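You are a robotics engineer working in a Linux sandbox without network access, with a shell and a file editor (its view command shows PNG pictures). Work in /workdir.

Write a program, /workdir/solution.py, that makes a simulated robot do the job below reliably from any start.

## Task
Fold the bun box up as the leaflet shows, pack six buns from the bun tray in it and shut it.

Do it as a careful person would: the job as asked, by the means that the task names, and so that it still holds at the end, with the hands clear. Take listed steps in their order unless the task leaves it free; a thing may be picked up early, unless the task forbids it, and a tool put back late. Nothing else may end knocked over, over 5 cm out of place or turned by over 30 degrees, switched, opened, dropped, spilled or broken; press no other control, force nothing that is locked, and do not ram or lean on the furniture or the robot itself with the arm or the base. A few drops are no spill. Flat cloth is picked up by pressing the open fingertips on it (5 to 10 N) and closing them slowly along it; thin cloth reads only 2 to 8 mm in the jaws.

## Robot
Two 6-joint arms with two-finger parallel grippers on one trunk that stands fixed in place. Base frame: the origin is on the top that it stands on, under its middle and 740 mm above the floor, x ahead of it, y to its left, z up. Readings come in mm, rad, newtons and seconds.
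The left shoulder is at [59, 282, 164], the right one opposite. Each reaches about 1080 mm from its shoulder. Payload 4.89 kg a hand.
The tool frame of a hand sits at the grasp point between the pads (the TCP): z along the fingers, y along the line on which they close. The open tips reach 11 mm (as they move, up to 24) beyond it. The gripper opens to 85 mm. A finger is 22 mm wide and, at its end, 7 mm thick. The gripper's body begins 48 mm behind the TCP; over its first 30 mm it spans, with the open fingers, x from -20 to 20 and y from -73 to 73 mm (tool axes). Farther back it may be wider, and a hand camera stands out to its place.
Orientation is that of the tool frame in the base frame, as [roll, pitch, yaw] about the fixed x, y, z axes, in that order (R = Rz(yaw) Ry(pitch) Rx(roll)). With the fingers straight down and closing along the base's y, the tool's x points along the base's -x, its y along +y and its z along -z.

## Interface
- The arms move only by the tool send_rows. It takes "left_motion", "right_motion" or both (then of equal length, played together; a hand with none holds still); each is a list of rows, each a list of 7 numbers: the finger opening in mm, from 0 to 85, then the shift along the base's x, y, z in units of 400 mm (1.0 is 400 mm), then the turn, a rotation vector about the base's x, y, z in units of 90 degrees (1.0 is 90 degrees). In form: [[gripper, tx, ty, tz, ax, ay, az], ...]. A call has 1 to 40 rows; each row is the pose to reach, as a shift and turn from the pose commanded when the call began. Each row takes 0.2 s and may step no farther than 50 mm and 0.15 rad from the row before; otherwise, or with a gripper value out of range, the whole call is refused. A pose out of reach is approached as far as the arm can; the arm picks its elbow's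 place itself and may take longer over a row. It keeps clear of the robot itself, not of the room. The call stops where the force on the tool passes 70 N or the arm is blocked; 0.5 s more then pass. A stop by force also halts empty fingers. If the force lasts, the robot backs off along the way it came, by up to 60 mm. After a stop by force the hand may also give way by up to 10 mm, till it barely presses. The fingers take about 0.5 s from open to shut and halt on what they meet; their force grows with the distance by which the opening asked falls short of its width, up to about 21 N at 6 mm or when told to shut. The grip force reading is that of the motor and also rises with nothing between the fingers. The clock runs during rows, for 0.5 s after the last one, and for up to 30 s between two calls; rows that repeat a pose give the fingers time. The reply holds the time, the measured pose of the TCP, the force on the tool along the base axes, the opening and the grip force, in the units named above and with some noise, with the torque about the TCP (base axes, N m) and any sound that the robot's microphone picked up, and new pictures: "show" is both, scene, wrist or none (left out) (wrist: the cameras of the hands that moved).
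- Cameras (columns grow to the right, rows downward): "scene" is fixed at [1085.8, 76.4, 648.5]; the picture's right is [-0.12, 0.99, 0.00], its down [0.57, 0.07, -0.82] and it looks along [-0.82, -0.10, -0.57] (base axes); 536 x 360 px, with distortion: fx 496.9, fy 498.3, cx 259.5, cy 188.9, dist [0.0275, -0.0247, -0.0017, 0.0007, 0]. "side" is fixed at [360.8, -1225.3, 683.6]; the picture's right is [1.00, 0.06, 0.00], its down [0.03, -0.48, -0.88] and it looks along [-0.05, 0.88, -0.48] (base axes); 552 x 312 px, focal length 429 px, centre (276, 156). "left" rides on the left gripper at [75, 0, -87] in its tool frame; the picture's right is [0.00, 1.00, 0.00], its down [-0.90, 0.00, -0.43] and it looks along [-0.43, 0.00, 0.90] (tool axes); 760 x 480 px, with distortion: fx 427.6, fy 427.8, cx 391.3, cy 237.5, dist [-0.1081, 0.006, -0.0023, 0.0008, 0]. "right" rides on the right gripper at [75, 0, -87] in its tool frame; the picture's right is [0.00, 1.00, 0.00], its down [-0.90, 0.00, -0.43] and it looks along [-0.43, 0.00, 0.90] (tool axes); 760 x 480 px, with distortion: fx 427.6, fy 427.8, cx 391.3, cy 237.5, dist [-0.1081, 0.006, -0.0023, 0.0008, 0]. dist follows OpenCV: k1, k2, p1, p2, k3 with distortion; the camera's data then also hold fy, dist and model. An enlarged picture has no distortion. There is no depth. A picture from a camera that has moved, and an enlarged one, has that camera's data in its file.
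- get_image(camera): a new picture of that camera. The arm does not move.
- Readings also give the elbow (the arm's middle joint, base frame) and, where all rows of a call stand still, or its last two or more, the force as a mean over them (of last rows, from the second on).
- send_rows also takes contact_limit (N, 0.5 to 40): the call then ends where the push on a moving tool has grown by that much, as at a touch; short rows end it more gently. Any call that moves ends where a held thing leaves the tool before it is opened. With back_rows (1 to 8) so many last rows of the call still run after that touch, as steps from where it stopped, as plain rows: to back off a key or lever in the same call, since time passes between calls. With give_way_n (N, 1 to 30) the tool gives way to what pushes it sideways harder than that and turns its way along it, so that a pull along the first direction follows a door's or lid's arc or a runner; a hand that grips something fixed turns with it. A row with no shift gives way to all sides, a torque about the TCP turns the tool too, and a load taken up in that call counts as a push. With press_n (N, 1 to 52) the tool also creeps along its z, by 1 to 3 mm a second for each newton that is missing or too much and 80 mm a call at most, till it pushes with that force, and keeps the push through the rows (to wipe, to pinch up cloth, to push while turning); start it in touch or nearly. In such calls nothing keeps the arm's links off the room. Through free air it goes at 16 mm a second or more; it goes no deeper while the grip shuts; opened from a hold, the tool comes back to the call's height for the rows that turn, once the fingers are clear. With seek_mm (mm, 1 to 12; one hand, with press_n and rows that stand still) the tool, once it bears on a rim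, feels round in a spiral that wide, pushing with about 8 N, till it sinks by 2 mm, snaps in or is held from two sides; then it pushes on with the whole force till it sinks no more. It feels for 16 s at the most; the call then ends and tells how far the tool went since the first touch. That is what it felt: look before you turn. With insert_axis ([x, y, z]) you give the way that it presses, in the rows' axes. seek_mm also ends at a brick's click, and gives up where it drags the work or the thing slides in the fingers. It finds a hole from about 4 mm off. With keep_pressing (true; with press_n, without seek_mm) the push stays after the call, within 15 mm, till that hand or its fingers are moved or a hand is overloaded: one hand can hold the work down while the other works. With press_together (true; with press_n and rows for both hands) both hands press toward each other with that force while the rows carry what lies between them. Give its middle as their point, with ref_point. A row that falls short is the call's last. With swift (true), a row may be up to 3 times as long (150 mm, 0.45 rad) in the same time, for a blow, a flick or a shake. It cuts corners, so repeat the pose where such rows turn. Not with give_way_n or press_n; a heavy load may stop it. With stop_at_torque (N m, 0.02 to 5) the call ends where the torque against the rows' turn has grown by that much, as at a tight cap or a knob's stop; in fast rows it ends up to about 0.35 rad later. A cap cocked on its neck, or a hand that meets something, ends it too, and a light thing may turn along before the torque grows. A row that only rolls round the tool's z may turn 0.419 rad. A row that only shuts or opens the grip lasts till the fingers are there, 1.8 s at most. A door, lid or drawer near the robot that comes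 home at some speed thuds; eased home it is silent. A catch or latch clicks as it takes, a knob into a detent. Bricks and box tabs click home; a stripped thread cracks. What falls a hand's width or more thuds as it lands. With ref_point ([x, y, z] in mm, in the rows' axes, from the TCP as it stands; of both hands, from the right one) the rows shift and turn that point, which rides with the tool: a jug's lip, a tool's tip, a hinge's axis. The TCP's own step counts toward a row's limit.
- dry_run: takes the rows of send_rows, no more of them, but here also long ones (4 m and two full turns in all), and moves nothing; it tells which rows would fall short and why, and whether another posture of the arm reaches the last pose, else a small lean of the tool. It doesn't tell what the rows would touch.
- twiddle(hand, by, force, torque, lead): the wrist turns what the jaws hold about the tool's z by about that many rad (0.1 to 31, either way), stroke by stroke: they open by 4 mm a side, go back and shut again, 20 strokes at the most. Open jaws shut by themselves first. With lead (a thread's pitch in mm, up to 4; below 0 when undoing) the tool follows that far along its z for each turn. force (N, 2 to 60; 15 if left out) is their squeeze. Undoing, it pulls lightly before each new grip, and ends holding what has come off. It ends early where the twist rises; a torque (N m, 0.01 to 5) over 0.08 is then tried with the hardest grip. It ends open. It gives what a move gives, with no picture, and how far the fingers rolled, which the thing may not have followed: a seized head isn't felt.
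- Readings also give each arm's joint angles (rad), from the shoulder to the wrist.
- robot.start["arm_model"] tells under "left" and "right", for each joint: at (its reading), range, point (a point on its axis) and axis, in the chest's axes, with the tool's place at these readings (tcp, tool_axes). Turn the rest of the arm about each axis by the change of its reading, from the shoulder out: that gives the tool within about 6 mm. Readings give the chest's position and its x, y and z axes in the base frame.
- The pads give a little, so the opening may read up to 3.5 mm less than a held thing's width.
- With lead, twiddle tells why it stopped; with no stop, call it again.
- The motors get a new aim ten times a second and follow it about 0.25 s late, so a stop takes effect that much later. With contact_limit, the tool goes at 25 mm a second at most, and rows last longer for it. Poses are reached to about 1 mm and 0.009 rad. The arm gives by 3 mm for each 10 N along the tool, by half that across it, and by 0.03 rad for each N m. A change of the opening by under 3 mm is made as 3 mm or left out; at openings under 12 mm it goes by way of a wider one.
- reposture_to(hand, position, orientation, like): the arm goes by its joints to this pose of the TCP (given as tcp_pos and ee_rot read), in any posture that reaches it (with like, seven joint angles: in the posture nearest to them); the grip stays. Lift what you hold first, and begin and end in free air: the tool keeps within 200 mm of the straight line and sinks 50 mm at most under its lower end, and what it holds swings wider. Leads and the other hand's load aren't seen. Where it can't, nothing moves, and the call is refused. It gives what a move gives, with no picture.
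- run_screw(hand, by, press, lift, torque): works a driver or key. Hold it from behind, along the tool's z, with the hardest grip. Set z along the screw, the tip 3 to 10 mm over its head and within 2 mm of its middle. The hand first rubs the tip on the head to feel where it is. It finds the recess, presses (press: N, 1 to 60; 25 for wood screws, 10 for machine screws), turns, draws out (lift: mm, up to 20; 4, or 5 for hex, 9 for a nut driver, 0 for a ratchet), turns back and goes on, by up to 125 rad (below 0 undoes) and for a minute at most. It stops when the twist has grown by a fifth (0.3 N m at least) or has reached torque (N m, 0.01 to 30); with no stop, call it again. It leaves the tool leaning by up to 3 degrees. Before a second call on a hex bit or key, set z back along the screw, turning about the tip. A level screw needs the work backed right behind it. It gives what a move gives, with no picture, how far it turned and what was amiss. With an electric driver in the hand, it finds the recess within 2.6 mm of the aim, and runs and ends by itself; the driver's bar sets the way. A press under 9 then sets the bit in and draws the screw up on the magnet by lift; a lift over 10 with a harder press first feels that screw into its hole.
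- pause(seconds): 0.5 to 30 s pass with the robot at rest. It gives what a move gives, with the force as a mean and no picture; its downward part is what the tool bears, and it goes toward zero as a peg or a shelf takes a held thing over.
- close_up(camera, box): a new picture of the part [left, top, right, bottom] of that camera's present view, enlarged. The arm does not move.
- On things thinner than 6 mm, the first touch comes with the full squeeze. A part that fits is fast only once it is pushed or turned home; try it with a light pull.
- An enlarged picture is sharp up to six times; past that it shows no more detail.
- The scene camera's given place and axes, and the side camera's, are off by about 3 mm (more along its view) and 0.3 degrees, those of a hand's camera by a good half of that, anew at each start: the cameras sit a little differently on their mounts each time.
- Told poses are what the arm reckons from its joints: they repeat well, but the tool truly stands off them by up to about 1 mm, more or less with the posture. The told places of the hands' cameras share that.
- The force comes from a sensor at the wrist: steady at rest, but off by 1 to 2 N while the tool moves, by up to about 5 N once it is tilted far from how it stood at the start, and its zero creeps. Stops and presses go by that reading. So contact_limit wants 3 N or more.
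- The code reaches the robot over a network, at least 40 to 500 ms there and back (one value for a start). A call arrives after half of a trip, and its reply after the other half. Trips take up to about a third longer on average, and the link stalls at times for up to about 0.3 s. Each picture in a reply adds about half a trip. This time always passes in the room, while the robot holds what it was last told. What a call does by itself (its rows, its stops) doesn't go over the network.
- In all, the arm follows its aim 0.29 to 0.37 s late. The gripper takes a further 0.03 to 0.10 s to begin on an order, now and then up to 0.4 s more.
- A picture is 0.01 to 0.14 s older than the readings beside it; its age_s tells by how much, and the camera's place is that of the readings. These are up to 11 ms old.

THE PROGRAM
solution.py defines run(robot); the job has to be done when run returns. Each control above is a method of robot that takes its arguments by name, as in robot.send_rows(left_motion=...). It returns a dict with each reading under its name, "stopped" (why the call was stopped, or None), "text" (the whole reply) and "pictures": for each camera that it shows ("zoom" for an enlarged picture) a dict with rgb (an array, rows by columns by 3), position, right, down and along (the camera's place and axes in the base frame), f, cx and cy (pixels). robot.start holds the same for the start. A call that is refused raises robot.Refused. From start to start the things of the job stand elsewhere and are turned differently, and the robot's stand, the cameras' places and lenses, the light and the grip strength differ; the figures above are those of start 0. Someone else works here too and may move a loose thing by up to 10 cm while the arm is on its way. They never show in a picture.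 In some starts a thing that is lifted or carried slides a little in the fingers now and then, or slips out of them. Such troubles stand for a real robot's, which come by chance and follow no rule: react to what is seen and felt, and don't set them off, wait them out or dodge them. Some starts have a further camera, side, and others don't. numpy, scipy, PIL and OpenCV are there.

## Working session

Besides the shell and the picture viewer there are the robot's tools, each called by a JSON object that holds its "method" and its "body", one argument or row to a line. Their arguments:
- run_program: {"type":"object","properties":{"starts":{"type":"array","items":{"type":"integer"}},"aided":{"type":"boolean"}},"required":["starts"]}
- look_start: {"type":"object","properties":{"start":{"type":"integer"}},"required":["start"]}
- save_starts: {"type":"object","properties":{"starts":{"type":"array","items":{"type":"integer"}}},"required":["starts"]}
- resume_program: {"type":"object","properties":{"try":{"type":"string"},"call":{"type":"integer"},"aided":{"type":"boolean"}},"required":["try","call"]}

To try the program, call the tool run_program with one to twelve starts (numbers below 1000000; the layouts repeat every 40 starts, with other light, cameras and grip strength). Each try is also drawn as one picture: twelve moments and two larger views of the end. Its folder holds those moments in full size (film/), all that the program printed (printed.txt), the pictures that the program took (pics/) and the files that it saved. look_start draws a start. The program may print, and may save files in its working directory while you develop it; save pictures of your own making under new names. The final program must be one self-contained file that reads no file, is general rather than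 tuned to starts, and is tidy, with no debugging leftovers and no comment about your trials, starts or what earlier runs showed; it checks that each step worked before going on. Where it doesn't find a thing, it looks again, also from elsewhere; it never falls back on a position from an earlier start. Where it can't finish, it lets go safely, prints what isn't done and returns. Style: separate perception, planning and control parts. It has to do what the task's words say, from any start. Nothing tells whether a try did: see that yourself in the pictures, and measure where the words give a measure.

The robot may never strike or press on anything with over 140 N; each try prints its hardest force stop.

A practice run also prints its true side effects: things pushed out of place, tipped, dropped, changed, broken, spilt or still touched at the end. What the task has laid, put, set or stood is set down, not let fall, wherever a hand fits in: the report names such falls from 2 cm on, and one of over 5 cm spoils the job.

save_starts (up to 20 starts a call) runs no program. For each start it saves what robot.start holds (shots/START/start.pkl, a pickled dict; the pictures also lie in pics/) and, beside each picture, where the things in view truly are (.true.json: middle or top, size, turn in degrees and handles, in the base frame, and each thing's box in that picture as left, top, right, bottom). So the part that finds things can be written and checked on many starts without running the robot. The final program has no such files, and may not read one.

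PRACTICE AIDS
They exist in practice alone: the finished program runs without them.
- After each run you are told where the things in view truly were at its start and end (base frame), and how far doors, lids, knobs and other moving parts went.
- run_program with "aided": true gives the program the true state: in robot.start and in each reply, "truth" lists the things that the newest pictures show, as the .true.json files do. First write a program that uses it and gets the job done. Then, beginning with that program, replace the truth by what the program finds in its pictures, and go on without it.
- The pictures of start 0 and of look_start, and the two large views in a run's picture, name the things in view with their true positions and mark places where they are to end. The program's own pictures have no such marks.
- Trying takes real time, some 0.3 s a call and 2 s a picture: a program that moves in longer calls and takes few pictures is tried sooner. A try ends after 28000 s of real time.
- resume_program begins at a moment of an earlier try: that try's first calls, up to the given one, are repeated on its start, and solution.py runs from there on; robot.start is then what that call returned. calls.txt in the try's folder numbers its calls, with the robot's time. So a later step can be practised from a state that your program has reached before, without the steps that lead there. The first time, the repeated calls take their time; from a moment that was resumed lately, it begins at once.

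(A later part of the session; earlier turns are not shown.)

```bash
cd /workdir && cat src/52_skills.py src/60_job.py dev/trace.py
```

```text
# ---------------------------------------------------------------- control: working the card

SET_TIME = 10  # seconds for which a crease is held past its place, so that it stays
EDGE_PUSH = 8  # newtons on a flat panel's edge, for friction to lift it


class Worker:
    """One hand at the box. It takes poses in the box frame, put right by what it has felt."""

    def __init__(self, arms, hand, spot):
        self.arms, self.hand, self.spot, self.offset = arms, hand, spot, np.zeros(3)

    def placed(self, pose):
        return shifted(placed(self.spot, pose), self.offset)

    def move(self, poses, step, **options):
        return self.arms.move(self.hand, [self.placed(pose) for pose in poses], step, **options)

    def lower(self, pose):
        self.arms.lower(self.hand, self.placed(pose))

    def try_out(self, way):
        self.arms.try_out(self.hand, [self.placed(Pose(*pose)) for pose in zip(*way.poses)])

    def leave(self, way):
        self.arms.lift(self.hand, way.poses.p[0, 2])

    def feel_in(self, way, touch, depth):
        """Goes in, by up to `depth` past the pose `touch`. Gives how far out the card is met."""
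        if not self.move([shifted(touch, -depth * way.out)], 2, contact_limit=4):
            raise Trouble('the card is not where it was seen')
        return (self.arms.aim[self.hand].p - self.placed(touch).p) @ self.outward(way)

    def outward(self, way):
        return yaw_matrix(self.spot[2]) @ way.out

    def feel_edge(self, way):
        """Feels for the table, which is not there where the card overhangs, and bears on the edge."""
        self.lower(way.start)
        touch = way.at(0, way.radius)
        on_table = self.move([shifted(touch, 8 * way.out + 2.5 * DOWN)], 3, contact_limit=3)
        self.offset[2] = self.arms.aim[self.hand].p[2] - touch.p[2] + 0.3 * on_table
        if self.offset[2] > 2.3:
            raise Trouble('the finger came down on the card')
        self.move([shifted(touch, 8 * way.out)] * 2, 6)
        free = self.arms.force(self.hand)
        for _ in range(4):
            out = self.feel_in(way, touch, 8)
            for past in (2, 3, 4):
                self.move([shifted(touch, (out - past) * way.out)] * 3, 6)
                push = (self.arms.force(self.hand) - free) @ self.outward(way)
                if push > EDGE_PUSH:
                    self.offset += (out - past + 2.5) * self.outward(way)
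                    return
                if push < past:
                    break
        raise Trouble('the finger gets no hold on the edge')

    def hold(self, way):
        if isinstance(way, Pinch):
            self.pinch(way)
        else:
            self.lower(way.above)
            self.arms.press(self.hand, 25, keep_pressing=True)

    def pinch(self, way):
        self.lower(way.down)
        if not 0.5 < self.arms.grip(self.hand, 0) < 14:
            raise Trouble('the jaws did not get the wall')

    def let_go(self, way):
        if isinstance(way, Pinch):
            self.arms.grip(self.hand, way.down.gap)
        self.leave(way)

    def swing(self, way):
        """Folds a flat panel up and past its place, from where it springs back."""
        self.feel_edge(way)
        angles = np.r_[0, 3, 6, 10, np.linspace(14, way.peak, 23), way.peak]
        self.move([way.at(a, way.radius - 2.5 - min(a, 90) / 90) for a in angles], 6)
        if way.peak > 120:
            self.arms.wait(SET_TIME)
        back = [way.at(angle, way.radius - 3) for angle in np.linspace(way.peak, 100, 6)]
        self.move(back + [way.at(100, way.radius + 10)], 12)

    def turn_ear(self, way):
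        self.lower(way.at(way.BEHIND))
        self.move([way.at(angle) for angle in np.r_[way.BEHIND:way.PEAK:29j, way.PEAK]], 9)
        self.arms.wait(SET_TIME)
        self.move([way.at(angle) for angle in np.r_[way.PEAK:way.CLEAR:7j, way.CLEAR]], 15)

    def lock_front(self, way):
        """Raises the front wall, rolls its top over the ears and pushes the tabs into their slots."""
        self.feel_edge(way)
        self.move([way.raised(angle) for angle in np.r_[0, 1.5, 3, 5, 7:45:10j]], 9)
        self.offset[2], self.arms.heard = 0, ''
        self.move([way.raised(angle) for angle in np.r_[50:90:9j, 90]]
                  + [way.rolled_over(angle) for angle in np.r_[8:80:11j, 80]], 12)
        self.move([way.rolled_over(80, gap) for gap in (12, 22, 32, 42, 46, 46)], 45)
        self.move([way.tucked(*place) for place in way.TUCK] + [way.jaws(-76.5, -50.5, 4)] * 2, 4)
        self.move([way.jaws(-74, -58, 4.5, 0)] * 4, 4)
        self.move([way.jaws(-78.5, -62.5, 4.5, 0)] * 3, 4)
        pinched = self.arms.measured(self.hand).gap
        self.arms.grip(self.hand, 25)
        self.arms.lift(self.hand, 95)
        self.lower(way.jaws(-70.5, -70.5, 59))
        self.arms.press(self.hand, 20)
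        if pinched > 12 or 'click' not in self.arms.heard:
            raise Trouble('the front wall did not lock')

    def raise_back(self, way):
        """The finger goes under the flap, to its crease, and takes the lid and the back wall up."""
        self.lower(way.start)
        self.move([shifted(way.at(0, way.radius + 8), 1.5 * UP)] * 2, 6)
        radius = way.radius + self.feel_in(way, shifted(way.at(0, way.radius), 1.5 * UP), 7)
        angles = np.r_[0, 0, 1, 2, 4:way.peak:27j, way.peak]
        self.move([way.at(angle, radius - 2 - angle / 30) for angle in angles], 15)
        self.arms.wait(SET_TIME)
        self.move([way.at(angle, radius - 5) for angle in np.r_[102:50:14j]]
                  + [way.at(50, radius + 15)], 20)

    def lay_lid(self, way):
        """Lays the lid over until its flap hangs just before the front wall."""
        self.lower(way.start)
        lid = np.r_[51:160:37j, 160]
        self.move([way.behind(np.interp(angle, (51, 93, 112), (42, 74, 90)), angle,
                              np.interp(angle, (51, 93, 112, 140), (122, 125, 125, 120)))
                   for angle in lid], 10)

    def tuck_flap(self, way):
        """Draws the flap in behind the front wall and leads it down."""
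        self.move([way.before(*place) for place in way.TUCK], 2)

    def press_lid(self, way):
        self.move([way.before(-68, 76), way.before(-110, 76), way.before(-110, 62)], 8)
        self.move([way.before(-110, 53)] * 2, 2)
        self.arms.wait(SET_TIME)
        self.move([way.before(-110, 65)], 3)
# ---------------------------------------------------------------- the job

STAGES = [[f'{side} wall' for side in SIDES],
          [f'{side} {end} ear' for side in SIDES for end in ENDS], ['front'],
          [f'{side} wing' for side in SIDES] + ['flap'], ['back']]
SKILLS = {Swing: Worker.swing, EarPush: Worker.turn_ear, FrontSwing: Worker.lock_front,
          BackSwing: Worker.raise_back}
GLANCES = ((26, 50), (58, 50), (40, 300), (58, -150))  # a hand's tilt, and the x that it looks toward
MOST_TROUBLES = 12


def glance(hand, pose, tilt, x):
    """The pose in which a hand looks toward the robot's middle, its wrist staying where it is."""
    wrist = pose.p - WRIST_TO_TCP * pose.R[:, 2]
    way = unit((vec(x, 100 * SIDE[hand], 0) - wrist) * (1, 1, 0))
    z = way * sin(tilt) + DOWN * cos(tilt)
    return Pose(wrist + WRIST_TO_TCP * z, tool_axes(z, np.cross(z, way)), pose.gap)


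def apart(one, two):
    """How far the box's outer parts move from one spot to the other."""
    return norm(one[:2] - two[:2]) + 3 * abs(wrap(one[2] - two[2]))


class Job:
    def __init__(self, robot):
        self.arms, self.random = Arms(robot), np.random.default_rng(0)
        self.room, self.spot, self.folds = None, None, {}
        self.done, self.packed, self.troubles = [], 0, 0

    # -------- looking

    def survey(self):
        """Finds the blank, the tray and its buns, the leaflet and the table's edge."""
        start, views = dict(self.arms.aim), self.arms.views(HANDS)
        for count, (tilt, x) in enumerate(GLANCES):
            for hand in HANDS:
                self.arms.fly(hand, [glance(hand, start[hand], tilt, x)])
            views += self.arms.views(HANDS)
            if count == 0:
                continue
            seen = views + self.arms.views(['scene'])
            box = fit_box(seen, search_box(seen, {}), {}, {})
            tray, buns = search_tray(seen)
            leaflet, match = search_leaflet(seen, box.spot)
            on_table = np.vstack([to_world(box.spot, [0 * UP]), to_world(tray, TRAY_PLACES), 0 * UP])
            edge, contrast = search_table_edge(seen, leaflet, on_table)
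            if box.share > 0.5 and np.median(buns) > 0.4 and match > 3 and contrast > 10:
                self.spot, self.room = box.spot, Room(edge, leaflet, tray, find_buns(seen))
                return
        raise Trouble('the box, the tray and the leaflet are not all to be seen')

    def find_box(self, folds=None):
        """Looks where the box is now, and gives the views."""
        folds = self.folds if folds is None else folds
        loose = {name: 8 if name in ('back', 'lid', 'flap') else 3 for name in folds}
        views = self.arms.views()
        fit = fit_box(views, self.spot, folds, loose)
        if fit.share < 0.6:
            near = search_box(views, folds, self.spot[:2], self.spot[2] + np.arange(-45, 46, 5))
            fit = max(fit, fit_box(views, near, folds, loose), key=lambda each: each.share)
        if fit.share < 0.4:
            raise Trouble('the box does not look as it should')
        self.spot = fit.spot
        return views

    # -------- getting about

    def things(self):
        return join(self.room.low_things(), lying(self.spot, box_capsules(self.folds)))

    def travel(self, goals, holding=False):
        """Takes each hand to the first of its poses. A hand without any makes way."""
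        for hand, poses in plan_travel(self.room, self.things(), self.arms.aim, goals, self.random):
            self.arms.fly(hand, poses, holding=holding and hand in goals)

    def carry(self, hand, grip, path):
        """Slides the box along a path of spots."""
        spots = np.vstack([path[:1], path, path[-1:]])
        spots[:, 2] = np.unwrap(spots[:, 2], period=360)
        spots = np.vstack([(spots[:-2] + 2 * spots[1:-1] + spots[2:]) / 4, spots[-1:]])
        ahead = placed(spots, grip.down)
        self.travel({hand: stack([placed(self.spot, rows_of(grip.poses, 0)), *zip(*ahead)])})
        self.find_box()
        if apart(self.spot, path[0]) > 30:
            raise Trouble('the box has been moved')
        if isinstance(grip, Drag):
            return self.drag(hand, grip, spots)
        worker = Worker(self.arms, hand, self.spot)
        worker.pinch(grip)
        self.arms.move(hand, [Pose(p, R, 0) for p, R, _ in zip(*ahead)][1:], 15)
        worker.let_go(grip)
        self.spot = spots[-1]
        self.find_box()

    def drag(self, hand, grip, spots):
        """The blank lags behind the fingers, so it is drawn on in strokes."""
        for _ in range(4 + len(spots) // 2):
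            nearest = np.argmin(norm(spots[:, :2] - self.spot[:2]))
            way = (spots[min(nearest + 4, len(spots) - 1)] - self.spot) * (1, 1, 0)
            if norm(way) < 5:
                return
            stroke = way + unit(way) * min(0.4 * norm(way), 15)
            Worker(self.arms, hand, self.spot).lower(shifted(grip.down, 4 * UP))
            self.arms.press(hand, 11)
            self.arms.move(hand, [shifted(self.arms.aim[hand], stroke)], 12, press_n=11)
            self.arms.lift(hand, grip.poses.p[0, 2])
            self.spot = self.spot + 0.7 * stroke
            self.find_box()

    def get_ready(self, names, hands=HANDS):
        """Chooses one of the steps, and moves the box to where the hands can do it."""
        steps = [make_step(name, self.folds) for name in names]
        for _ in range(5):
            choice, carries = plan_step(self.room, self.spot, self.folds, steps, hands, self.random)
            for carry in carries:
                self.carry(*carry)
            if still_fits(self.room, self.spot, choice, self.random):
                return choice
        raise Trouble('the box does not go where it is needed')

    def hover_over(self, choice, ways):
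        """Brings the hands over their places, and makes sure that the box is still under them."""
        self.travel({hand: placed(self.spot, way.poses) for hand, way in ways.items()})
        before = self.spot
        self.find_box()
        if apart(before, self.spot) > 25 or not still_fits(self.room, self.spot, choice, self.random):
            raise Trouble('the box has been moved')
        return [Worker(self.arms, hand, self.spot) for hand in ways]

    # -------- the steps

    def fold(self, names):
        choice = self.get_ready(names)
        work, hold = choice.work, choice.hold
        worker, holder = self.hover_over(choice, {choice.hand: work, other(choice.hand): hold})
        holder.hold(hold)
        worker.try_out(work)
        SKILLS[type(work)](worker, work)
        worker.leave(work)
        holder.let_go(hold)
        self.confirm(choice.step)

    def confirm(self, step):
        views = self.find_box(step.after)
        if shows_rather(views, self.spot, step.after, self.folds) < -0.1:
            raise Trouble(f'the {step.name} has not stayed')
        self.folds = step.after
        self.done.append(step.name)

    def bun_grips(self, hand, bun):
        """Poses round a bun that a hand can take, the best first."""
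        poses = [around_bun(bun, tool_axes(DOWN, heading(yaw))) for yaw in range(0, 360, 15)]
        poses = [pose._replace(gap=70) for pose in poses]
        both = stack([stack([hover(pose, 125), pose]) for pose in poses])
        arm = Arm(hand, both)
        things = join(self.room.low_things(but=bun), lying(self.spot, box_capsules(self.folds)))
        margin = self.room.arm_margin(arm, things).min(1)
        costs = tight(margin) + abs(arm.roll[:, 1] - stance_of(hand, self.arms.aim[hand])[5]) / 10
        return [rows_of(both, i) for i in np.argsort(costs) if margin[i] > -6]

    def pack(self):
        """Takes a bun from the tray and sets it down in the box."""
        hands = [hand for hand in HANDS if any(self.bun_grips(hand, bun) for bun in self.room.buns)]
        choice = self.get_ready(['bun'], hands)
        hand, way = choice.hand, choice.work
        bun = next(bun for bun in sorted(self.room.buns, key=lambda bun: norm(bun - self.spot * (1, 1, 0)))
                   if self.bun_grips(hand, bun))
        self.travel({hand: stack([*zip(*self.bun_grips(hand, bun)[0]), *zip(*placed(self.spot, way.poses))])})
        seen = find_buns(self.arms.views([hand]))
        found = min(seen, key=lambda each: norm(each - bun), default=None)
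        if found is None or norm(found - bun) > 25:
            self.room.buns = find_buns(self.arms.views())
            raise Trouble('the bun has been moved')
        self.arms.lower(hand, around_bun(found, self.arms.aim[hand].R)._replace(gap=70))
        self.arms.grip(hand, 46)
        self.arms.lift(hand, 100, holding=True)
        self.room.buns = [each for each in self.room.buns if each is not bun]
        down = around_bun(Pack.PLACES[self.packed], way.R)._replace(gap=46)
        self.travel({hand: placed(self.spot, stack([hover(down, 110), down]))}, holding=True)
        self.find_box()
        Worker(self.arms, hand, self.spot).lower(shifted(down, 0.5 * UP))
        self.arms.grip(hand, 57)
        self.arms.lift(hand, 130)
        self.packed += 1

    def shut(self):
        choice = self.get_ready(['lid'])
        work, hold, hand = choice.work, choice.hold, choice.hand
        worker, = self.hover_over(choice, {hand: work})
        worker.lay_lid(work)
        self.folds = {**self.folds, 'back': 90, 'lid': 70}
        stop = Worker(self.arms, other(hand), self.spot)
        route = plan_route(self.room, self.things(), stop.hand, self.arms.aim[stop.hand],
                           placed(self.spot, rows_of(hold.poses, 0)), Arm(hand, self.arms.aim[hand]).body,
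                           self.random)
        if not route:
            raise NoRoom('no way behind the box')
        self.arms.fly(stop.hand, route)
        self.find_box()
        stop.lower(hold.at(45))
        stop.move([hold.at(5)], 12)
        for ahead in np.linspace(0, work.AHEAD, 3)[1:]:
            stop.move([hold.at(-ahead)], 3)
            worker.move([shifted(work.behind(90, 160, 120), -ahead * Y)], 3)
        worker.offset = yaw_matrix(self.spot[2]) @ (-work.AHEAD * Y)
        worker.tuck_flap(work)
        worker.press_lid(work)
        stop.move([hold.at(20)], 8)
        stop.leave(hold)
        self.arms.lift(hand, HOVER)
        self.confirm(choice.step)

    # -------- the whole

    def steps_left(self):
        for stage in STAGES:
            if names := [name for name in stage if name not in self.done]:
                return lambda: self.fold(names)
        if self.packed < len(Pack.PLACES):
            return self.pack
        return None if 'lid' in self.done else self.shut

    def let_go(self):
        for hand in HANDS:
            self.arms.settle(hand)
            if self.arms.aim[hand].p[2] < 120:
                if self.arms.measured(hand).gap > 0.5:
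                    self.arms.grip(hand, min(85, self.arms.measured(hand).gap + 15))
                self.arms.lift(hand, 130)

    def run(self):
        if not self.room:
            self.survey()
        while step := self.steps_left():
            try:
                step()
                self.room.caution = 0
            except Trouble as trouble:
                print(f'Trying again: {trouble}.')
                self.troubles += 1
                if self.troubles > MOST_TROUBLES or isinstance(trouble, NoRoom):
                    raise
                self.room.caution += 8 * isinstance(trouble, Blocked)
                self.let_go()
                self.find_box()


def run(robot):
    job = Job(robot)
    try:
        job.run()
    except Trouble as trouble:
        print(f'Not done: {trouble}. Done: {job.done}; buns packed: {job.packed}.')


# ======== development tracing
import time, builtins, pickle, traceback
_t0 = time.time(); _DRY = 1
_log = open('log.txt', 'w')
_N = {'calls': 0, 'clock': 0, 'job': None, 'truth': {}, 'looks': 0, 'pics': []}
def print(*a): builtins.print(f"[{_N['calls']}|{_N['clock']:.0f}|{time.time()-_t0:.0f}]", *a, file=_log, flush=True)
np.set_printoptions(precision=1, suppress=True, linewidth=250)
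class _Robot:
    def __init__(s, robot): s.r = robot; s.start = robot.start; s.Refused = robot.Refused
    def __getattr__(s, name):
        def call(**k):
            _N['calls'] += name != 'dry_run' or _DRY
            r = getattr(s.r, name)(**k); _N['clock'] = r.get('clock', _N['clock'])
            for t in r.get('truth', []): _N['truth'][t['name'] if t['name'] != 'bun' else ('bun', len(_N['truth']))] = t
            if name == 'dry_run' and 'short' in r['text']: print('DRY', r['text'][:250])
            if name == 'get_image': _N['pics'].append((k['camera'], r['pictures'][k['camera']]))
            if name == 'send_rows':
                h = 'left' if 'left_motion' in k else 'right'
                extra = [l for l in r['text'].split('\n') if l and not l.startswith(('left_', 'right_', 'chest', 'clock', 'left joints', 'right joints', 'stopped', 'stops so'))]
                who = [f.name for f in traceback.extract_stack()[:-1] if f.name not in ('call', 'move', 'fly', '<lambda>', 'run', '<module>', 'w')][-2:]
                p = vec(*r[h+'_tcp_pos']); j = _N['job']
                loc = to_local(j.spot, p) if j and j.spot is not None else p
                print('  ', '/'.join(who), h[0], len(k[h+'_motion']), loc, 'F', r[h+'_force'], 'O', r[other(h)+'_force'], 'g', r[h+'_finger_gap'], r[h+'_finger_force'], (r['stopped'] or '').replace('the force on the tool changed by as much as was asked', 'TOUCH').split(';')[0], ' | '.join(extra)[:250])
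            return r
        return call
def _wrap(owner, name, before=None, after=None):
    f = getattr(owner, name) if not isinstance(owner, dict) else owner[name]
    def w(*a, **k):
        if before: before(*a, **k)
        t = time.time(); r = f(*a, **k)
        if after: after(r, time.time()-t, *a, **k)
        return r
    owner.__setitem__(name, w) if isinstance(owner, dict) else setattr(owner, name, w)
def _short(n): return n[8:].replace('left', 'l').replace('right', 'r').replace(' lid ', ' ').replace('front ear', 'fe').replace('back ear', 'be')
def _views0(arms, *a): _N['truth'] = {}; _N['pics'] = []
def _views1(r, t, arms, *a):
    j = _N['job']; _N['looks'] += 1
    pics = {c: {**p, 'rgb': cv2.imencode('.png', p['rgb'])[1]} for c, p in _N['pics']}
    pickle.dump(dict(pics=pics, poses={h: tuple(arms.measured(h)) for h in HANDS}, truth=list(_N['truth'].values()), spot=j.spot, folds=j.folds, packed=j.packed, call=_N['calls']), open(f"look{_N['looks']:03d}.pkl", 'wb'))
_wrap(Arms, 'views', _views0, _views1)
def _fit(f, t, views, spot, folds, *a):
    b = _N['truth'].get('bun box'); e = ''
    if b: d = f.spot - (*b['centre'][:2], b['yaw']); d[2] = wrap(d[2]); e = f"ERR {d} tilt {b['tilt']}"
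    print(f"look{_N['looks']} fit", f.spot, f'share {f.share:.2f} sd {f.error:.1f}', e, f'{t:.1f}s', {_short(n): t['now'] for n, t in _N['truth'].items() if 'now' in t and n.startswith('bun box') and abs(t['now']) > .5})
_wrap(globals(), 'fit_box', None, _fit)
_wrap(globals(), 'shows_rather', None, lambda r, t, *a: print(f'rather {r:.2f}'))
def _plan(r, t, *a):
    c, m = r; lean = lambda w: round(float(np.degrees(np.arccos(min(1, -w.poses.R[1][2, 2])))))
    print('PLAN', c.step.name, c.hand, f'cost {c.cost:.0f} lean {lean(c.work)}', c.hold and (c.hold.poses.p[1], lean(c.hold)), [(x.hand, type(x.grip).__name__, x.grip.lean, x.path[-1]) for x in m], f'{t:.0f}s')
_wrap(globals(), 'plan_step', None, _plan)
def _state(j, *a):
    r = j.room; L = lambda v: np.round(v, 1).tolist()
    print('STATE', repr(dict(call=_N['calls'], spot=L(j.spot), folds=j.folds, done=j.done, packed=j.packed, room=[L(r.edge), L(r.leaflet), L(r.tray), L(r.buns)])))
for _n in ('fold', 'pack', 'shut'): _wrap(Job, _n, _state)
def _init(r, t, j, robot):
    _N['job'] = j
    S = globals().get('RESUME')
    if S:
        S = min(S, key=lambda s: norm(vec(*s['tcp']) - robot.start['left_tcp_pos'])) if isinstance(S, list) else S
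        _N['calls'] = S['call']; j.spot = vec(*S['spot']); j.folds, j.done, j.packed = S['folds'], S['done'], S['packed']
        j.room = Room(*(vec(*v) for v in S['room'][:3]), [vec(*v) for v in S['room'][3]])
_wrap(Job, '__init__', None, _init)
_run = run
def run(robot):
    try: _run(_Robot(robot))
    except Exception: print(traceback.format_exc())
    print('END')
```

```bash
cd /workdir && cat mk mkd sum lg last; ls; ls dev; cat dev/e15.py; ls runs 2>/dev/null | tail
```

```text
#!/bin/bash
cd /workdir; cat "$@" > solution.py; python3 -m py_compile solution.py
#!/bin/bash
# dev build; optional: ./mkd TRY CALL  -> resume state from that try's log
cd /workdir; cat src/*.py dev/trace.py > solution.py
if [ -n "$1" ]; then echo "RESUME = $(grep -h "STATE {'call': $2," runs/$1/log.txt | head -1 | sed 's/.*STATE //')" >> solution.py; tail -1 solution.py | cut -c1-150; fi
python3 -m py_compile solution.py
#!/usr/bin/env python3
"""./sum RUN : digest of each start's log"""
import sys,glob,re,itertools
for d in sorted(glob.glob(f'/workdir/runs/{sys.argv[1]}_*')):
    L=open(d+'/log.txt').read().split('\n');out=[]
    for l in L:
        m=re.match(r'\[(\d+)\|(\d+)\|(\d+)\] (.*)',l);c,t=(m[1],m[4]) if m else ('',l)
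        if t.startswith('PLAN'):
            n=re.match(r'PLAN (.*) (left|right) cost',t);k=len(re.findall(r"\('(?:left|right)'",t))
            out.append((c,'>'*k+''.join(w[0] for w in n[1].split())+(n[1][-3] if 'wing' in n[1] else n[1][1] if ' ' not in n[1] else '')+'-'+n[2][0]))
        elif re.match('Trying|Not done|DRY|.*Error|  File',t): out.append((c,'\n  !'+t.replace('Trying again: ','').replace('the ','')[:110]+f' @{c}\n '))
    s=' '.join(f'{n}' if '!' in n else f'{n}@{c}' for c,n in out)
    if len(sys.argv)<3 and s.count('!')>4: s='!'.join(s.split('!')[:5])+f'... {s.count("!")} troubles'
    print('==',d.split('/')[-1],L[-2][:25],s)
#!/usr/bin/env python3
"""./lg RUN_startN FROM TO : log lines of these calls"""
import sys,re
a,b=int(sys.argv[2]),int(sys.argv[3])
for l in open(f'/workdir/runs/{sys.argv[1]}/log.txt'):
    m=re.match(r'\[(\d+)\|(\d+)\|(\d+)\] +(.*)',l)
    if m and a<=int(m[1])<=b and 'STATE' not in l and (len(sys.argv)<5 or re.search(sys.argv[4],l)):
        t=re.sub(r' +',' ',m[4]).replace(', ',',').replace('[ ','[').replace(' ]',']').replace("'",'')
        t=re.sub(r'stopped in row (\d+) \(\w+ hand\)',r'r\1',t);t=re.sub(r' O \[[^]]*\]',lambda o:'' if max(map(lambda x:abs(float(x)),o[0][4:-1].split(',')))<3 else ' O'+str([round(float(x)) for x in o[0][4:-1].split(',')]).replace(' ',''),t)
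        print(m[1],re.sub(r'^\w+/','',t)[:230])
#!/bin/bash
cd /workdir; ls -d runs/* | sort -t/ -k2 -n | tail -${1:-1} | head -1
__pycache__
dev
last
lg
mk
mkd
pics
runs
shots
solution.py
src
start0
sum
tmp
e1.py
e10.py
e11.py
e12.py
e13.py
e14.py
e15.py
e16.py
e17.py
e18.py
e19.py
e2.py
e20.py
e21.py
e22.py
e23.py
e24.py
e25.py
e3.py
e30.py
e4.py
e5.py
e6.py
e7.py
e8.py
e9.py
kin.py
lib.py
log.py
ops.py
ops2.py
s1.py
s2.py
trace.py
def both(b,tag=''):
    T={}
    for cam in('scene','side'):
        r=b.r.get_image(camera=cam)
        for t in r.get('truth',[]): T[t['name']]=t
    x=T.get('bun box')
    print('   T',tag,x and (x['centre'],x['yaw'],x['tilt']),{k[8:]:t['now'] for k,t in T.items() if 'now' in t and ('lid' in k or 'back' in k)})
def run(robot):
    b=Bot(robot)
    F=frame(b); h='right'
    R=b.cmd[h][1]; o=R[:,2]*TIP-F.y*11; c=b.cmd[h][0]+o; c[2]=0.3
    H=F.P(F.loc(c)[0],74,1.3); rad=(c-H)@F.y; print('rad',rad)
    def pt(a,r):
        t=np.interp(a,[0,10,45],[0,0,20]); Rt=rotv(F.x,-t)@R
        o=Rt[:,2]*TIP-(rotv(F.x,-t)@F.y)*11
        return (H+r*(F.y*cd(a)+UP*sd(a))+1.3*(F.y*sd(a)-UP*cd(a))-o,Rt)
    b.mv(h,pt(0,rad-2),(None,),*[pt(a,rad-2-a/30) for a in np.r_[1,2,np.linspace(4,30,8)]],(None,),step=15,tag='b30');both(b)
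    for a0,a1 in((34,60),(64,90),(92,100),(102,106)):
        b.mv(h,*[pt(a,rad-2-a/30) for a in np.linspace(a0,a1,int((a1-a0)/4)+2)],(None,),step=15,tag=f'b{a1}');both(b)
    b.r.pause(seconds=10);both(b);b.say(h)
    b.mv(h,*[pt(a,rad-5) for a in np.linspace(102,50,14)],pt(50,rad+15),step=20,tag='rel');both(b)
    lift(b,h,z=260)
    p,R=b.cmd['left']
    b.mv('left',(p+[-50,-10,0],),step=15);both(b)
045_start6
045_start8
046_start2
046_start29
046_start6
046_start8
047_start2
047_start22
047_start27
047_start6
```

```bash
cd /workdir && ./sum 047 | head -120
```

```text
== 047_start2 [486|1051|1255] END lw-r@11 rw-l@32 lfe-l@53 rfe-l@70 rbe-l@88 lbe-r@106 fr-r@123 fl-r@153 rwi-l@176 
  !right wing has not stayed. @198
  rwi-l@202 
  !right wing has not stayed. @223
  rwi-l@227 >lwi-r@250 ba-l@288 
  !back has not stayed. @309
  ba-l@312 
  !back has not stayed. @332
  ba-l@335 
  ... 14 troubles
== 047_start22 [550|1166|1351] END lw-r@11 rw-l@33 
  !right wall has not stayed. @54
  rw-l@58 lfe-l@80 lbe-r@97 >rfe-l@114 >rbe-r@144 fr-l@176 
  !left hand finds nothing to press on. @203
  fr-r@208 
  !front wall did not lock. @236
  fr-r@241 
  !front wall did not lock. @269
  fr-l@274 
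  ... 14 troubles
== 047_start27 [386|718|863] END rw-l@11 >lw-r@34 rfe-l@70 rbe-l@87 >lbe-r@104 lfe-r@134 fr-r@151 
  !front wall did not lock. @176
  fr-r@181 
  !card is not where it was seen. @193
  fr-r@198 
  !card is not where it was seen. @210
  fr-r@215 
  !card is not where it was seen. @227
  fr-r@232 
  ... 14 troubles
== 047_start6 [368|592|755] END lw-r@11 
  !right hand: stopped in row 3 (right hand): force on tool passed its limit at 70 N (readings are from after sto @21
  lw-r@26 rw-l@48 lfe-l@71 rfe-l@89 rbe-l@106 >lbe-r@123 fr-l@154 
  !front wall did not lock. @181
  fr-l@186 
  !card is not where it was seen. @198
  fr-l@203 
  !card is not where it was seen. @215
  fr-l@220 
  ... 14 troubles
```

```bash
cd /workdir && ./lg 047_start2 153 225
```

```text
153 look18 fit [400.3 -158. 86.9] share 0.88 sd 2.0 ERR [0.3 2. -0.1] tilt 0 0.2s {r be: 84.1,wall top: 82.9,l be: 82.7,r side: 90.0,inner wall: 96.2,front wall: 89.5,l side: 90.1}
153 rather 1.00
153 PLAN flap right cost 6 lean 0 (array([30. ,155. ,26.5]),12) [] 1s
154 travel l 26 [29.8 155.7 124.2] F [0.6,-0.1,-0.1] g 0.0 32.1 
155 travel r 40 [19.4 323.2 350.4] F [0.2,-0.5,-0.9] g 0.0 31.2 
156 travel r 12 [34.8 323.4 175.1] F [0.7,-0.5,0.1] g 0.0 31.4 
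159 look19 fit [398.3 -161.4 86.8] share 0.94 sd 1.9 ERR [-1.7 -1.4 -0.2] tilt 0 0.2s {r be: 84.1,l be: 82.7,r side: 90.0}
160 lower l 6 [30.2 155. 34.2] F [-0.7,0.2,0.5] g 0.0 31.2 
161 press l 5 [30.3 155.1 25.8] F [-6.4,7.2,23.6] g 0.0 32.8 
163 lower r 8 [35.5 324.7 29.] F [-0.3,0.0,-0.2] O[-4,5,23] g 0.0 31.2 
164 feel_edge r 3 [34.8 323.8 23.9] F [0.3,-0.2,0.6] O[-4,5,23] g 0.0 31.2 r3: TOUCH 
165 feel_edge r 2 [34.8 323.7 24.] F [0.5,-0.2,0.3] O[-4,5,23] g 0.0 31.1 
166 feel_in r 8 [35.4 315.6 24.] F [0.3,0.1,-1.5] O[-4,5,25] g 0.0 30.7 r7: TOUCH 
167 feel_edge r 3 [34.8 314.8 24.1] F [-5.4,0.3,-1.0] O[-4,5,25] g 0.0 32.9 
168 feel_edge r 3 [34.6 314.3 24.2] F [-6.4,0.9,-1.4] O[-3,4,25] g 0.0 33.4 
169 feel_edge r 3 [34.7 313.8 24.2] F [-8.6,-0.2,-0.3] O[-1,4,24] g 0.0 32.6 
170 swing r 28 [34.7 262.2 67.4] F [-1.5,-2.9,12.1] O[1,3,24] g 0.0 33.0 
171 swing r 8 [35.1 264. 76.9] F [-0.8,0.8,-0.7] O[1,3,24] g 0.0 30.4 
172 lift r 5 [34.5 264.3 175.9] F [0.2,-0.2,-0.6] O[1,3,24] g 0.0 31.5 
173 lift l 5 [30.4 154.4 116.3] F [-0.4,0.3,-0.5] g 0.0 31.5 
176 look20 fit [400.1 -162.3 86.7] share 0.90 sd 1.9 ERR [-1.9 -1.3 -0.3] tilt 0 0.2s {r be: 84.1,lid flap: 52.2,l be: 82.7,r side: 90.0}
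176 rather 0.98
176 PLAN right wing left cost 9 lean 0 (array([-50. ,210.2,24.9]),24) [] 0s
177 travel l 29 [175.8 227.1 175.] F [-0.6,0.0,0.1] g 0.0 31.6 
178 travel l 7 [158. 220.5 175.4] F [-0.3,-0.3,-0.4] g 0.0 31.6 
179 travel r 25 [-49.9 210. 125.] F [-0.7,0.5,0.4] g 0.0 30.8 
182 look21 fit [402.1 -161.7 87.] share 0.94 sd 1.9 ERR [0.1 -0.7 -0.] tilt 0 0.2s {lid flap: 52.2,l be: 82.7,r be: 84.1,l side: 90.0}
183 lower r 6 [-49.5 210.6 34.3] F [0.1,-0.7,-0.4] g 0.0 30.9 
184 press r 5 [-49.4 210.1 24.8] F [-6.2,-1.7,23.8] g 0.0 30.8 
186 lower l 8 [157.9 219.9 29.] F [-0.6,-0.6,0.1] O[-6,-2,23] g 0.0 31.3 
187 feel_edge l 3 [157.7 219.8 24.] F [-0.5,-0.6,0.4] O[-6,-1,24] g 0.0 31.7 r3: TOUCH 
188 feel_edge l 2 [158.3 220.2 23.9] F [-0.6,-0.4,-0.2] O[-6,-2,24] g 0.0 31.3 
189 feel_in l 8 [149.4 219.8 24.] F [-0.3,1.1,-0.1] O[-5,-2,23] g 0.0 32.8 r7: TOUCH 
190 feel_edge l 3 [149.2 220. 24.1] F [1.6,8.2,1.2] O[-5,-2,23] g 0.0 33.1 
191 swing l 28 [70.4 220.7 43.9] F [-0.7,-0.4,0.0] O[-5,-2,23] g 0.0 31.7 
193 swing l 8 [98.2 220.1 79.2] F [0.1,-0.2,-1.1] O[-5,1,26] g 0.0 31.6 
194 lift l 5 [98.2 220.1 175.5] F [-0.2,-0.4,-0.9] O[-5,0,26] g 0.0 32.1 
195 lift r 5 [-50.2 211. 118.1] F [-0.4,-0.9,-0.3] g 0.0 31.0 
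198 look22 fit [402. -161.6 86.9] share 0.79 sd 2.1 ERR [0. -0.6 -0.1] tilt 0 0.2s {lid flap: 52.2,l be: 82.7,r be: 84.1,l side: 90.0}
198 rather -0.63
198 Trying again: the right wing has not stayed.
199 lift r 3 [-50. 210.5 134.6] F [-0.1,-0.4,0.4] g 0.0 30.6 
202 look23 fit [402.5 -161.6 87.] share 0.95 sd 1.9 ERR [0.5 -0.6 -0.] tilt 0 0.1s {lid flap: 52.2,l be: 82.7,r be: 84.1,l side: 90.0}
202 PLAN right wing left cost 9 lean 0 (array([-50. ,210.2,24.9]),24) [] 0s
203 travel l 4 [157.5 220.2 174.7] F [0.1,-0.9,-0.6] g 0.0 31.3 
204 travel r 15 [-50. 210.2 125.1] F [-0.8,-0.2,0.6] g 0.0 30.9 
207 look24 fit [402.2 -161.8 86.9] share 0.92 sd 1.9 ERR [0.2 -0.8 -0.1] tilt 0 0.2s {lid flap: 52.2,l be: 82.7,r be: 84.1,l side: 90.0}
208 lower r 6 [-50.1 210.2 34.3] F [0.4,0.3,0.6] g 0.0 30.7 
209 press r 5 [-50. 209.8 28.9] F [-7.0,-1.9,24.7] g 0.0 32.6 
211 lower l 8 [158.2 219.8 29.5] F [-0.4,0.0,0.1] O[-7,-2,25] g 0.0 31.5 
212 feel_edge l 3 [157.9 219.5 24.] F [-0.1,-0.1,0.6] O[-7,-2,24] g 0.0 31.3 r3: TOUCH 
213 feel_edge l 2 [158.4 220.6 23.9] F [-0.2,-0.6,-0.1] O[-6,-2,24] g 0.0 31.0 
214 feel_in l 8 [149.1 220.3 24.1] F [-0.2,0.8,-0.5] O[-6,-2,24] g 0.0 32.9 r7: TOUCH 
215 feel_edge l 3 [149. 220.5 24.1] F [0.7,7.4,0.6] O[-6,-2,24] g 0.0 32.4 
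216 swing l 28 [69.3 220.3 44.2] F [-0.5,-0.2,0.1] O[-6,-2,24] g 0.0 31.5 
218 swing l 8 [97.1 220.2 79.3] F [0.1,-0.1,-0.9] O[-6,-2,24] g 0.0 31.4 
219 lift l 5 [97.4 220.6 175.] F [-0.3,-0.5,-1.3] O[-5,-2,24] g 0.0 31.6 
220 lift r 5 [-50.5 210.2 119.] F [0.4,-0.4,-0.5] g 0.0 31.3 
223 look25 fit [402.9 -161.8 87.] share 0.75 sd 2.0 ERR [0.9 -0.8 -0.] tilt 0 0.2s {lid flap: 52.2,l be: 82.6,r wing: 7.0,r be: 84.0,l side: 90.0}
223 rather -0.65
223 Trying again: the right wing has not stayed.
224 lift r 3 [-49.6 210.7 135.3] F [-0.4,-0.1,0.0] g 0.0 30.7 
```

```bash
cd /workdir && ./lg 047_start2 286 312; ./lg 047_start22 176 240
```

```text
288 look32 fit [403.5 -62.3 67.] share 0.97 sd 1.8 ERR [-0.5 -0.3 -0.] tilt 0 0.2s {lid flap: 52.0,r wing: 92.8,l wing: 91.7,r be: 83.9,l be: 82.6,r side: 89.9}
288 rather 0.97
288 PLAN back left cost 0 lean 0 (array([-45. ,-70.5,52.]),0) [] 0s
289 travel l 14 [0.1 310.8 174.9] F [0.1,-0.5,-0.1] g 0.0 34.9 
290 travel r 20 [-37.7 -5.1 135.1] F [0.0,0.3,-0.4] g 35.9 0.1 
291 travel r 7 [-45.1 -70.3 125.3] F [0.5,0.3,-0.1] g 35.9 0.0 
294 look33 fit [402.9 -62.7 66.8] share 0.95 sd 2.2 ERR [-1.1 -0.7 -0.2] tilt 0 0.2s {wall top: 82.9,l fe: 89.6,inner wall: 96.2,front wall: 89.5,l side: 90.0,r fe: 89.6,lid flap: 52.0,l be: 82.6}
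295 lower r 6 [-44.8 -70.9 51.6] F [0.0,0.6,-0.1] g 35.9 0.2 
296 grip r 3 [-44.7 -70.8 51.6] F [0.4,0.1,0.1] g 9.8 42.7 
298 lower l 8 [0. 311.1 28.9] F [-0.5,-0.8,-0.4] g 0.0 34.5 
299 raise_back l 6 [0.3 282.3 28.7] F [-3.2,3.2,8.5] g 0.0 33.1 
300 feel_in l 8 [0.1 275.7 29.5] F [-2.7,0.1,0.8] g 0.0 33.2 r6: TOUCH 
301 raise_back l 32 [-0.1 42.2 197.9] F [-1.5,-0.9,-1.6] g 0.0 34.2 
303 raise_back l 15 [-0. 225.5 177.1] F [-0.7,-1.1,-2.4] g 0.0 34.6 
304 lift l 3 [-0.1 225.9 192.8] F [-1.2,-1.0,-2.1] g 0.0 34.5 
305 grip r 3 [-44.7 -71.3 51.9] F [0.2,0.4,-0.8] g 36.3 0.0 
306 lift r 4 [-44.6 -71.2 125.5] F [1.0,0.3,-0.4] g 36.3 0.0 
309 look34 fit [401.3 -65.3 66.7] share 0.52 sd 3.0 ERR [-2.7 -3.3 -0.3] tilt 0 0.2s {wall top: 82.9,l fe: 89.6,inner wall: 96.2,front wall: 89.5,l side: 89.9,lid flap: 52.3,r fe: 89.6,lid: 15.8}
309 look34 fit [369.3 -67.4 34.2] share 0.12 sd 3.9 ERR [-34.7 -5.4 -32.8] tilt 0 0.2s {wall top: 82.9,l fe: 89.6,inner wall: 96.2,front wall: 89.5,l side: 89.9,lid flap: 52.3,r fe: 89.6,lid: 15.8}
309 rather -0.85
309 Trying again: the back has not stayed.
312 look35 fit [402.7 -61.9 66.6] share 0.71 sd 2.1 ERR [-1.3 0.1 -0.4] tilt 0 0.2s {wall top: 82.9,l fe: 89.6,inner wall: 96.2,front wall: 89.5,l side: 89.9,lid flap: 52.3,r fe: 89.6,lid: 15.8}
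312 PLAN back left cost 0 lean 0 (array([-45. ,-70.5,52.]),0) [] 0s
176 look23 fit [387.7 107.8 115.3] share 0.74 sd 2.5 ERR [0.7 -1.2 0.3] tilt 0 0.2s {l fe: 89.3,r fe: 84.6,l side: 89.5,r side: 89.0,r be: 84.5}
176 rather 0.97
176 PLAN front left cost 19 lean 0 (array([-6.9,41.9,24.9]),24) [] 0s
177 travel l 8 [15.7 -194.2 174.8] F [-0.5,1.3,0.7] g 0.0 20.1 
178 travel r 18 [-6.9 41.9 125.2] F [-0.6,1.1,-0.4] g 0.0 20.6 
181 look24 fit [388.1 108.2 115.1] share 0.81 sd 1.8 ERR [1.1 -0.8 0.1] tilt 0 0.1s {l be: 85.5,r be: 84.5,l side: 89.5,r side: 89.0,l fe: 89.3,r fe: 84.6}
182 lower r 6 [-7.1 41.8 34.2] F [-0.5,1.2,-0.5] g 0.0 20.0 
183 press r 5 [-7. 41.7 28.6] F [-4.1,-2.2,24.1] g 0.0 15.4 
185 lower l 8 [14.1 -194.9 29.3] F [-0.6,0.8,0.8] O[-4,-2,24] g 0.0 20.2 
186 feel_edge l 3 [15. -194.8 23.5] F [-0.2,0.4,0.5] O[-4,-2,24] g 0.0 20.3 r3: TOUCH 
187 feel_edge l 2 [14.6 -193.8 23.6] F [-0.2,0.8,0.7] O[-4,-2,24] g 0.0 20.3 
188 feel_in l 8 [15. -185.4 24.] F [0.6,1.4,0.2] O[-4,-2,24] g 0.0 19.8 r7: TOUCH 
189 feel_edge l 3 [15.2 -184.9 23.6] F [5.2,2.5,0.5] O[-4,-2,24] g 0.0 20.0 
190 feel_edge l 3 [15.3 -184.7 24.1] F [6.0,3.0,0.1] O[-4,-2,24] g 0.0 20.0 
191 feel_edge l 3 [15.3 -184.4 24.] F [7.9,4.3,0.4] O[-4,-2,24] g 0.0 20.2 
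192 lock_front l 14 [15.1 -150.9 97.8] F [0.2,0.9,-0.5] O[-4,-2,24] g 0.0 20.1 
193 lock_front l 22 [14.8 -28.7 85.9] F [-0.5,0.5,1.0] O[-4,-2,23] g 0.0 20.0 
194 lock_front l 6 [14.7 -51.4 83.5] F [-0.5,0.6,0.9] O[-4,-1,24] g 46.1 0.1 
195 lock_front l 24 [14.3 -60.5 27.6] F [-0.7,0.5,0.9] O[-3,-1,24] g 25.9 0.2 
196 lock_front l 4 [15.7 -63.6 28.6] F [-0.6,0.4,0.8] O[-3,-2,24] g 0.0 20.1 
197 lock_front l 4 [15.2 -67.9 29.] F [-0.6,1.1,0.8] O[-3,-1,23] g 0.0 19.7 
198 grip l 3 [15. -67.7 28.3] F [-0.8,1.0,0.8] O[-3,-1,24] g 24.8 0.1 
199 lift l 4 [15.1 -67.5 94.6] F [-0.5,0.6,0.3] O[-3,-2,24] g 24.8 0.1 
200 lower l 4 [14.9 -68.5 83.] F [-0.2,0.6,1.0] O[-3,-2,24] g 0.0 20.6 
201 press l 5 [14.8 -68.7 63.8] F [-0.3,0.6,1.0] O[-3,-1,23] g 0.0 19.9 
202 press l 5 [14.7 -68.7 45.3] F [-0.4,1.2,1.1] O[-3,-1,24] g 0.0 20.2 
203 press l 5 [14.8 -68.6 26.8] F [-0.1,1.2,1.3] O[-3,-1,23] g 0.0 20.0 
203 Trying again: the left hand finds nothing to press on.
204 lift l 5 [14.9 -68.2 130.9] F [-0.4,1.0,0.6] O[-2,-1,23] g 0.0 19.4 
205 lift r 5 [-7. 41.8 119.1] F [0.1,0.3,-0.2] g 0.0 20.1 
208 look25 fit [389. 108.1 115.1] share 0.86 sd 1.8 ERR [2. -0.9 0.1] tilt 0 0.2s {l be: 85.4,r fe: 84.5,r be: 84.4,l fe: 89.2,l side: 89.5,wall top: -0.6}
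208 PLAN front right cost 19 lean 0 (array([6.9,41.9,24.9]),24) [] 0s
209 travel r 9 [-209.7 164.9 220.3] F [0.0,0.4,-0.9] g 0.0 20.1 
210 travel l 15 [6.7 41.6 124.7] F [0.1,0.3,0.3] g 0.0 20.4 
211 travel r 21 [-14.9 -194.9 174.8] F [-0.1,0.0,-0.4] g 0.0 20.4 
214 look26 fit [386.8 109.4 115.2] share 0.90 sd 2.0 ERR [-0.2 0.4 0.2] tilt 0 0.1s {r be: 84.4,l be: 85.4,r side: 89.0,l side: 89.5,r fe: 84.5,l fe: 89.2}
215 lower l 6 [6.8 41.9 34.2] F [-0.3,-0.1,1.3] g 0.0 19.9 
216 press l 5 [7.3 42.1 28.1] F [-4.3,3.0,24.9] g 0.0 15.1 
218 lower r 8 [-14.6 -194.5 29.8] F [-0.1,-0.5,-0.6] O[-4,3,25] g 0.0 20.2 
219 feel_edge r 3 [-14.6 -194.8 24.] F [0.1,-0.3,-0.7] O[-4,3,25] g 0.0 19.7 r3: TOUCH 
220 feel_edge r 2 [-15.7 -194. 24.3] F [0.0,-0.1,-0.8] O[-4,3,25] g 0.0 19.9 
221 feel_in r 8 [-15.6 -186.9 24.9] F [2.0,-0.4,-0.9] O[-4,3,25] g 0.0 20.3 r6: TOUCH 
222 feel_edge r 3 [-15.6 -186.4 24.4] F [5.8,2.2,-0.6] O[-4,2,25] g 0.0 20.3 
223 feel_edge r 3 [-15.6 -186.2 24.] F [8.2,0.6,-0.2] O[-4,3,25] g 0.0 19.3 
224 feel_edge r 3 [-15.6 -185.8 24.1] F [9.7,2.7,-0.5] O[-4,2,25] g 0.0 20.1 
225 lock_front r 14 [-14.7 -151.9 98.3] F [0.4,0.0,-0.9] O[-5,2,25] g 0.0 20.1 
226 lock_front r 22 [-14.8 -29.4 86.] F [0.7,-0.2,-0.4] O[-4,2,24] g 0.0 20.1 
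227 lock_front r 6 [-15. -52.7 82.8] F [-0.2,-0.4,-0.7] O[-4,1,25] g 45.5 0.1 
228 lock_front r 24 [-15.1 -62.1 27.2] F [0.0,-0.2,-0.5] O[-4,2,25] g 26.5 0.1 
229 lock_front r 4 [-15.2 -64.6 27.5] F [-0.1,-0.4,-0.6] O[-4,1,24] g 0.0 18.8 
230 lock_front r 4 [-14.7 -68.9 27.7] F [0.3,-0.4,-0.3] O[-4,1,25] g 0.0 19.2 
231 grip r 3 [-14.4 -70. 27.8] F [0.2,-0.5,-0.4] O[-4,1,25] g 24.8 0.0 
232 lift r 4 [-14.5 -69.6 94.3] F [0.2,-0.1,-0.8] O[-4,1,24] g 24.8 0.0 
233 lower r 4 [-15.5 -69.4 82.6] F [0.4,0.1,-0.3] O[-4,1,24] g 0.0 20.3 
234 press r 5 [-15.4 -69.7 52.7] F [0.3,-0.3,-1.0] O[-4,1,24] g 0.0 20.5 
235 press r 5 [-15.7 -69.7 26.8] F [-2.8,-2.7,9.1] O[-3,1,24] g 0.0 15.0 
236 press r 5 [-15.7 -69.7 26.6] F [-4.9,-5.4,20.0] O[-3,1,24] g 0.0 15.0 
236 Trying again: the front wall did not lock.
237 lift l 5 [7.8 42.2 121.2] F [-0.7,-0.2,-0.4] O[-5,-6,20] g 0.0 20.0 
238 lift r 5 [-15.5 -69.2 121.4] F [0.0,-0.2,-0.4] g 0.0 20.1 
```

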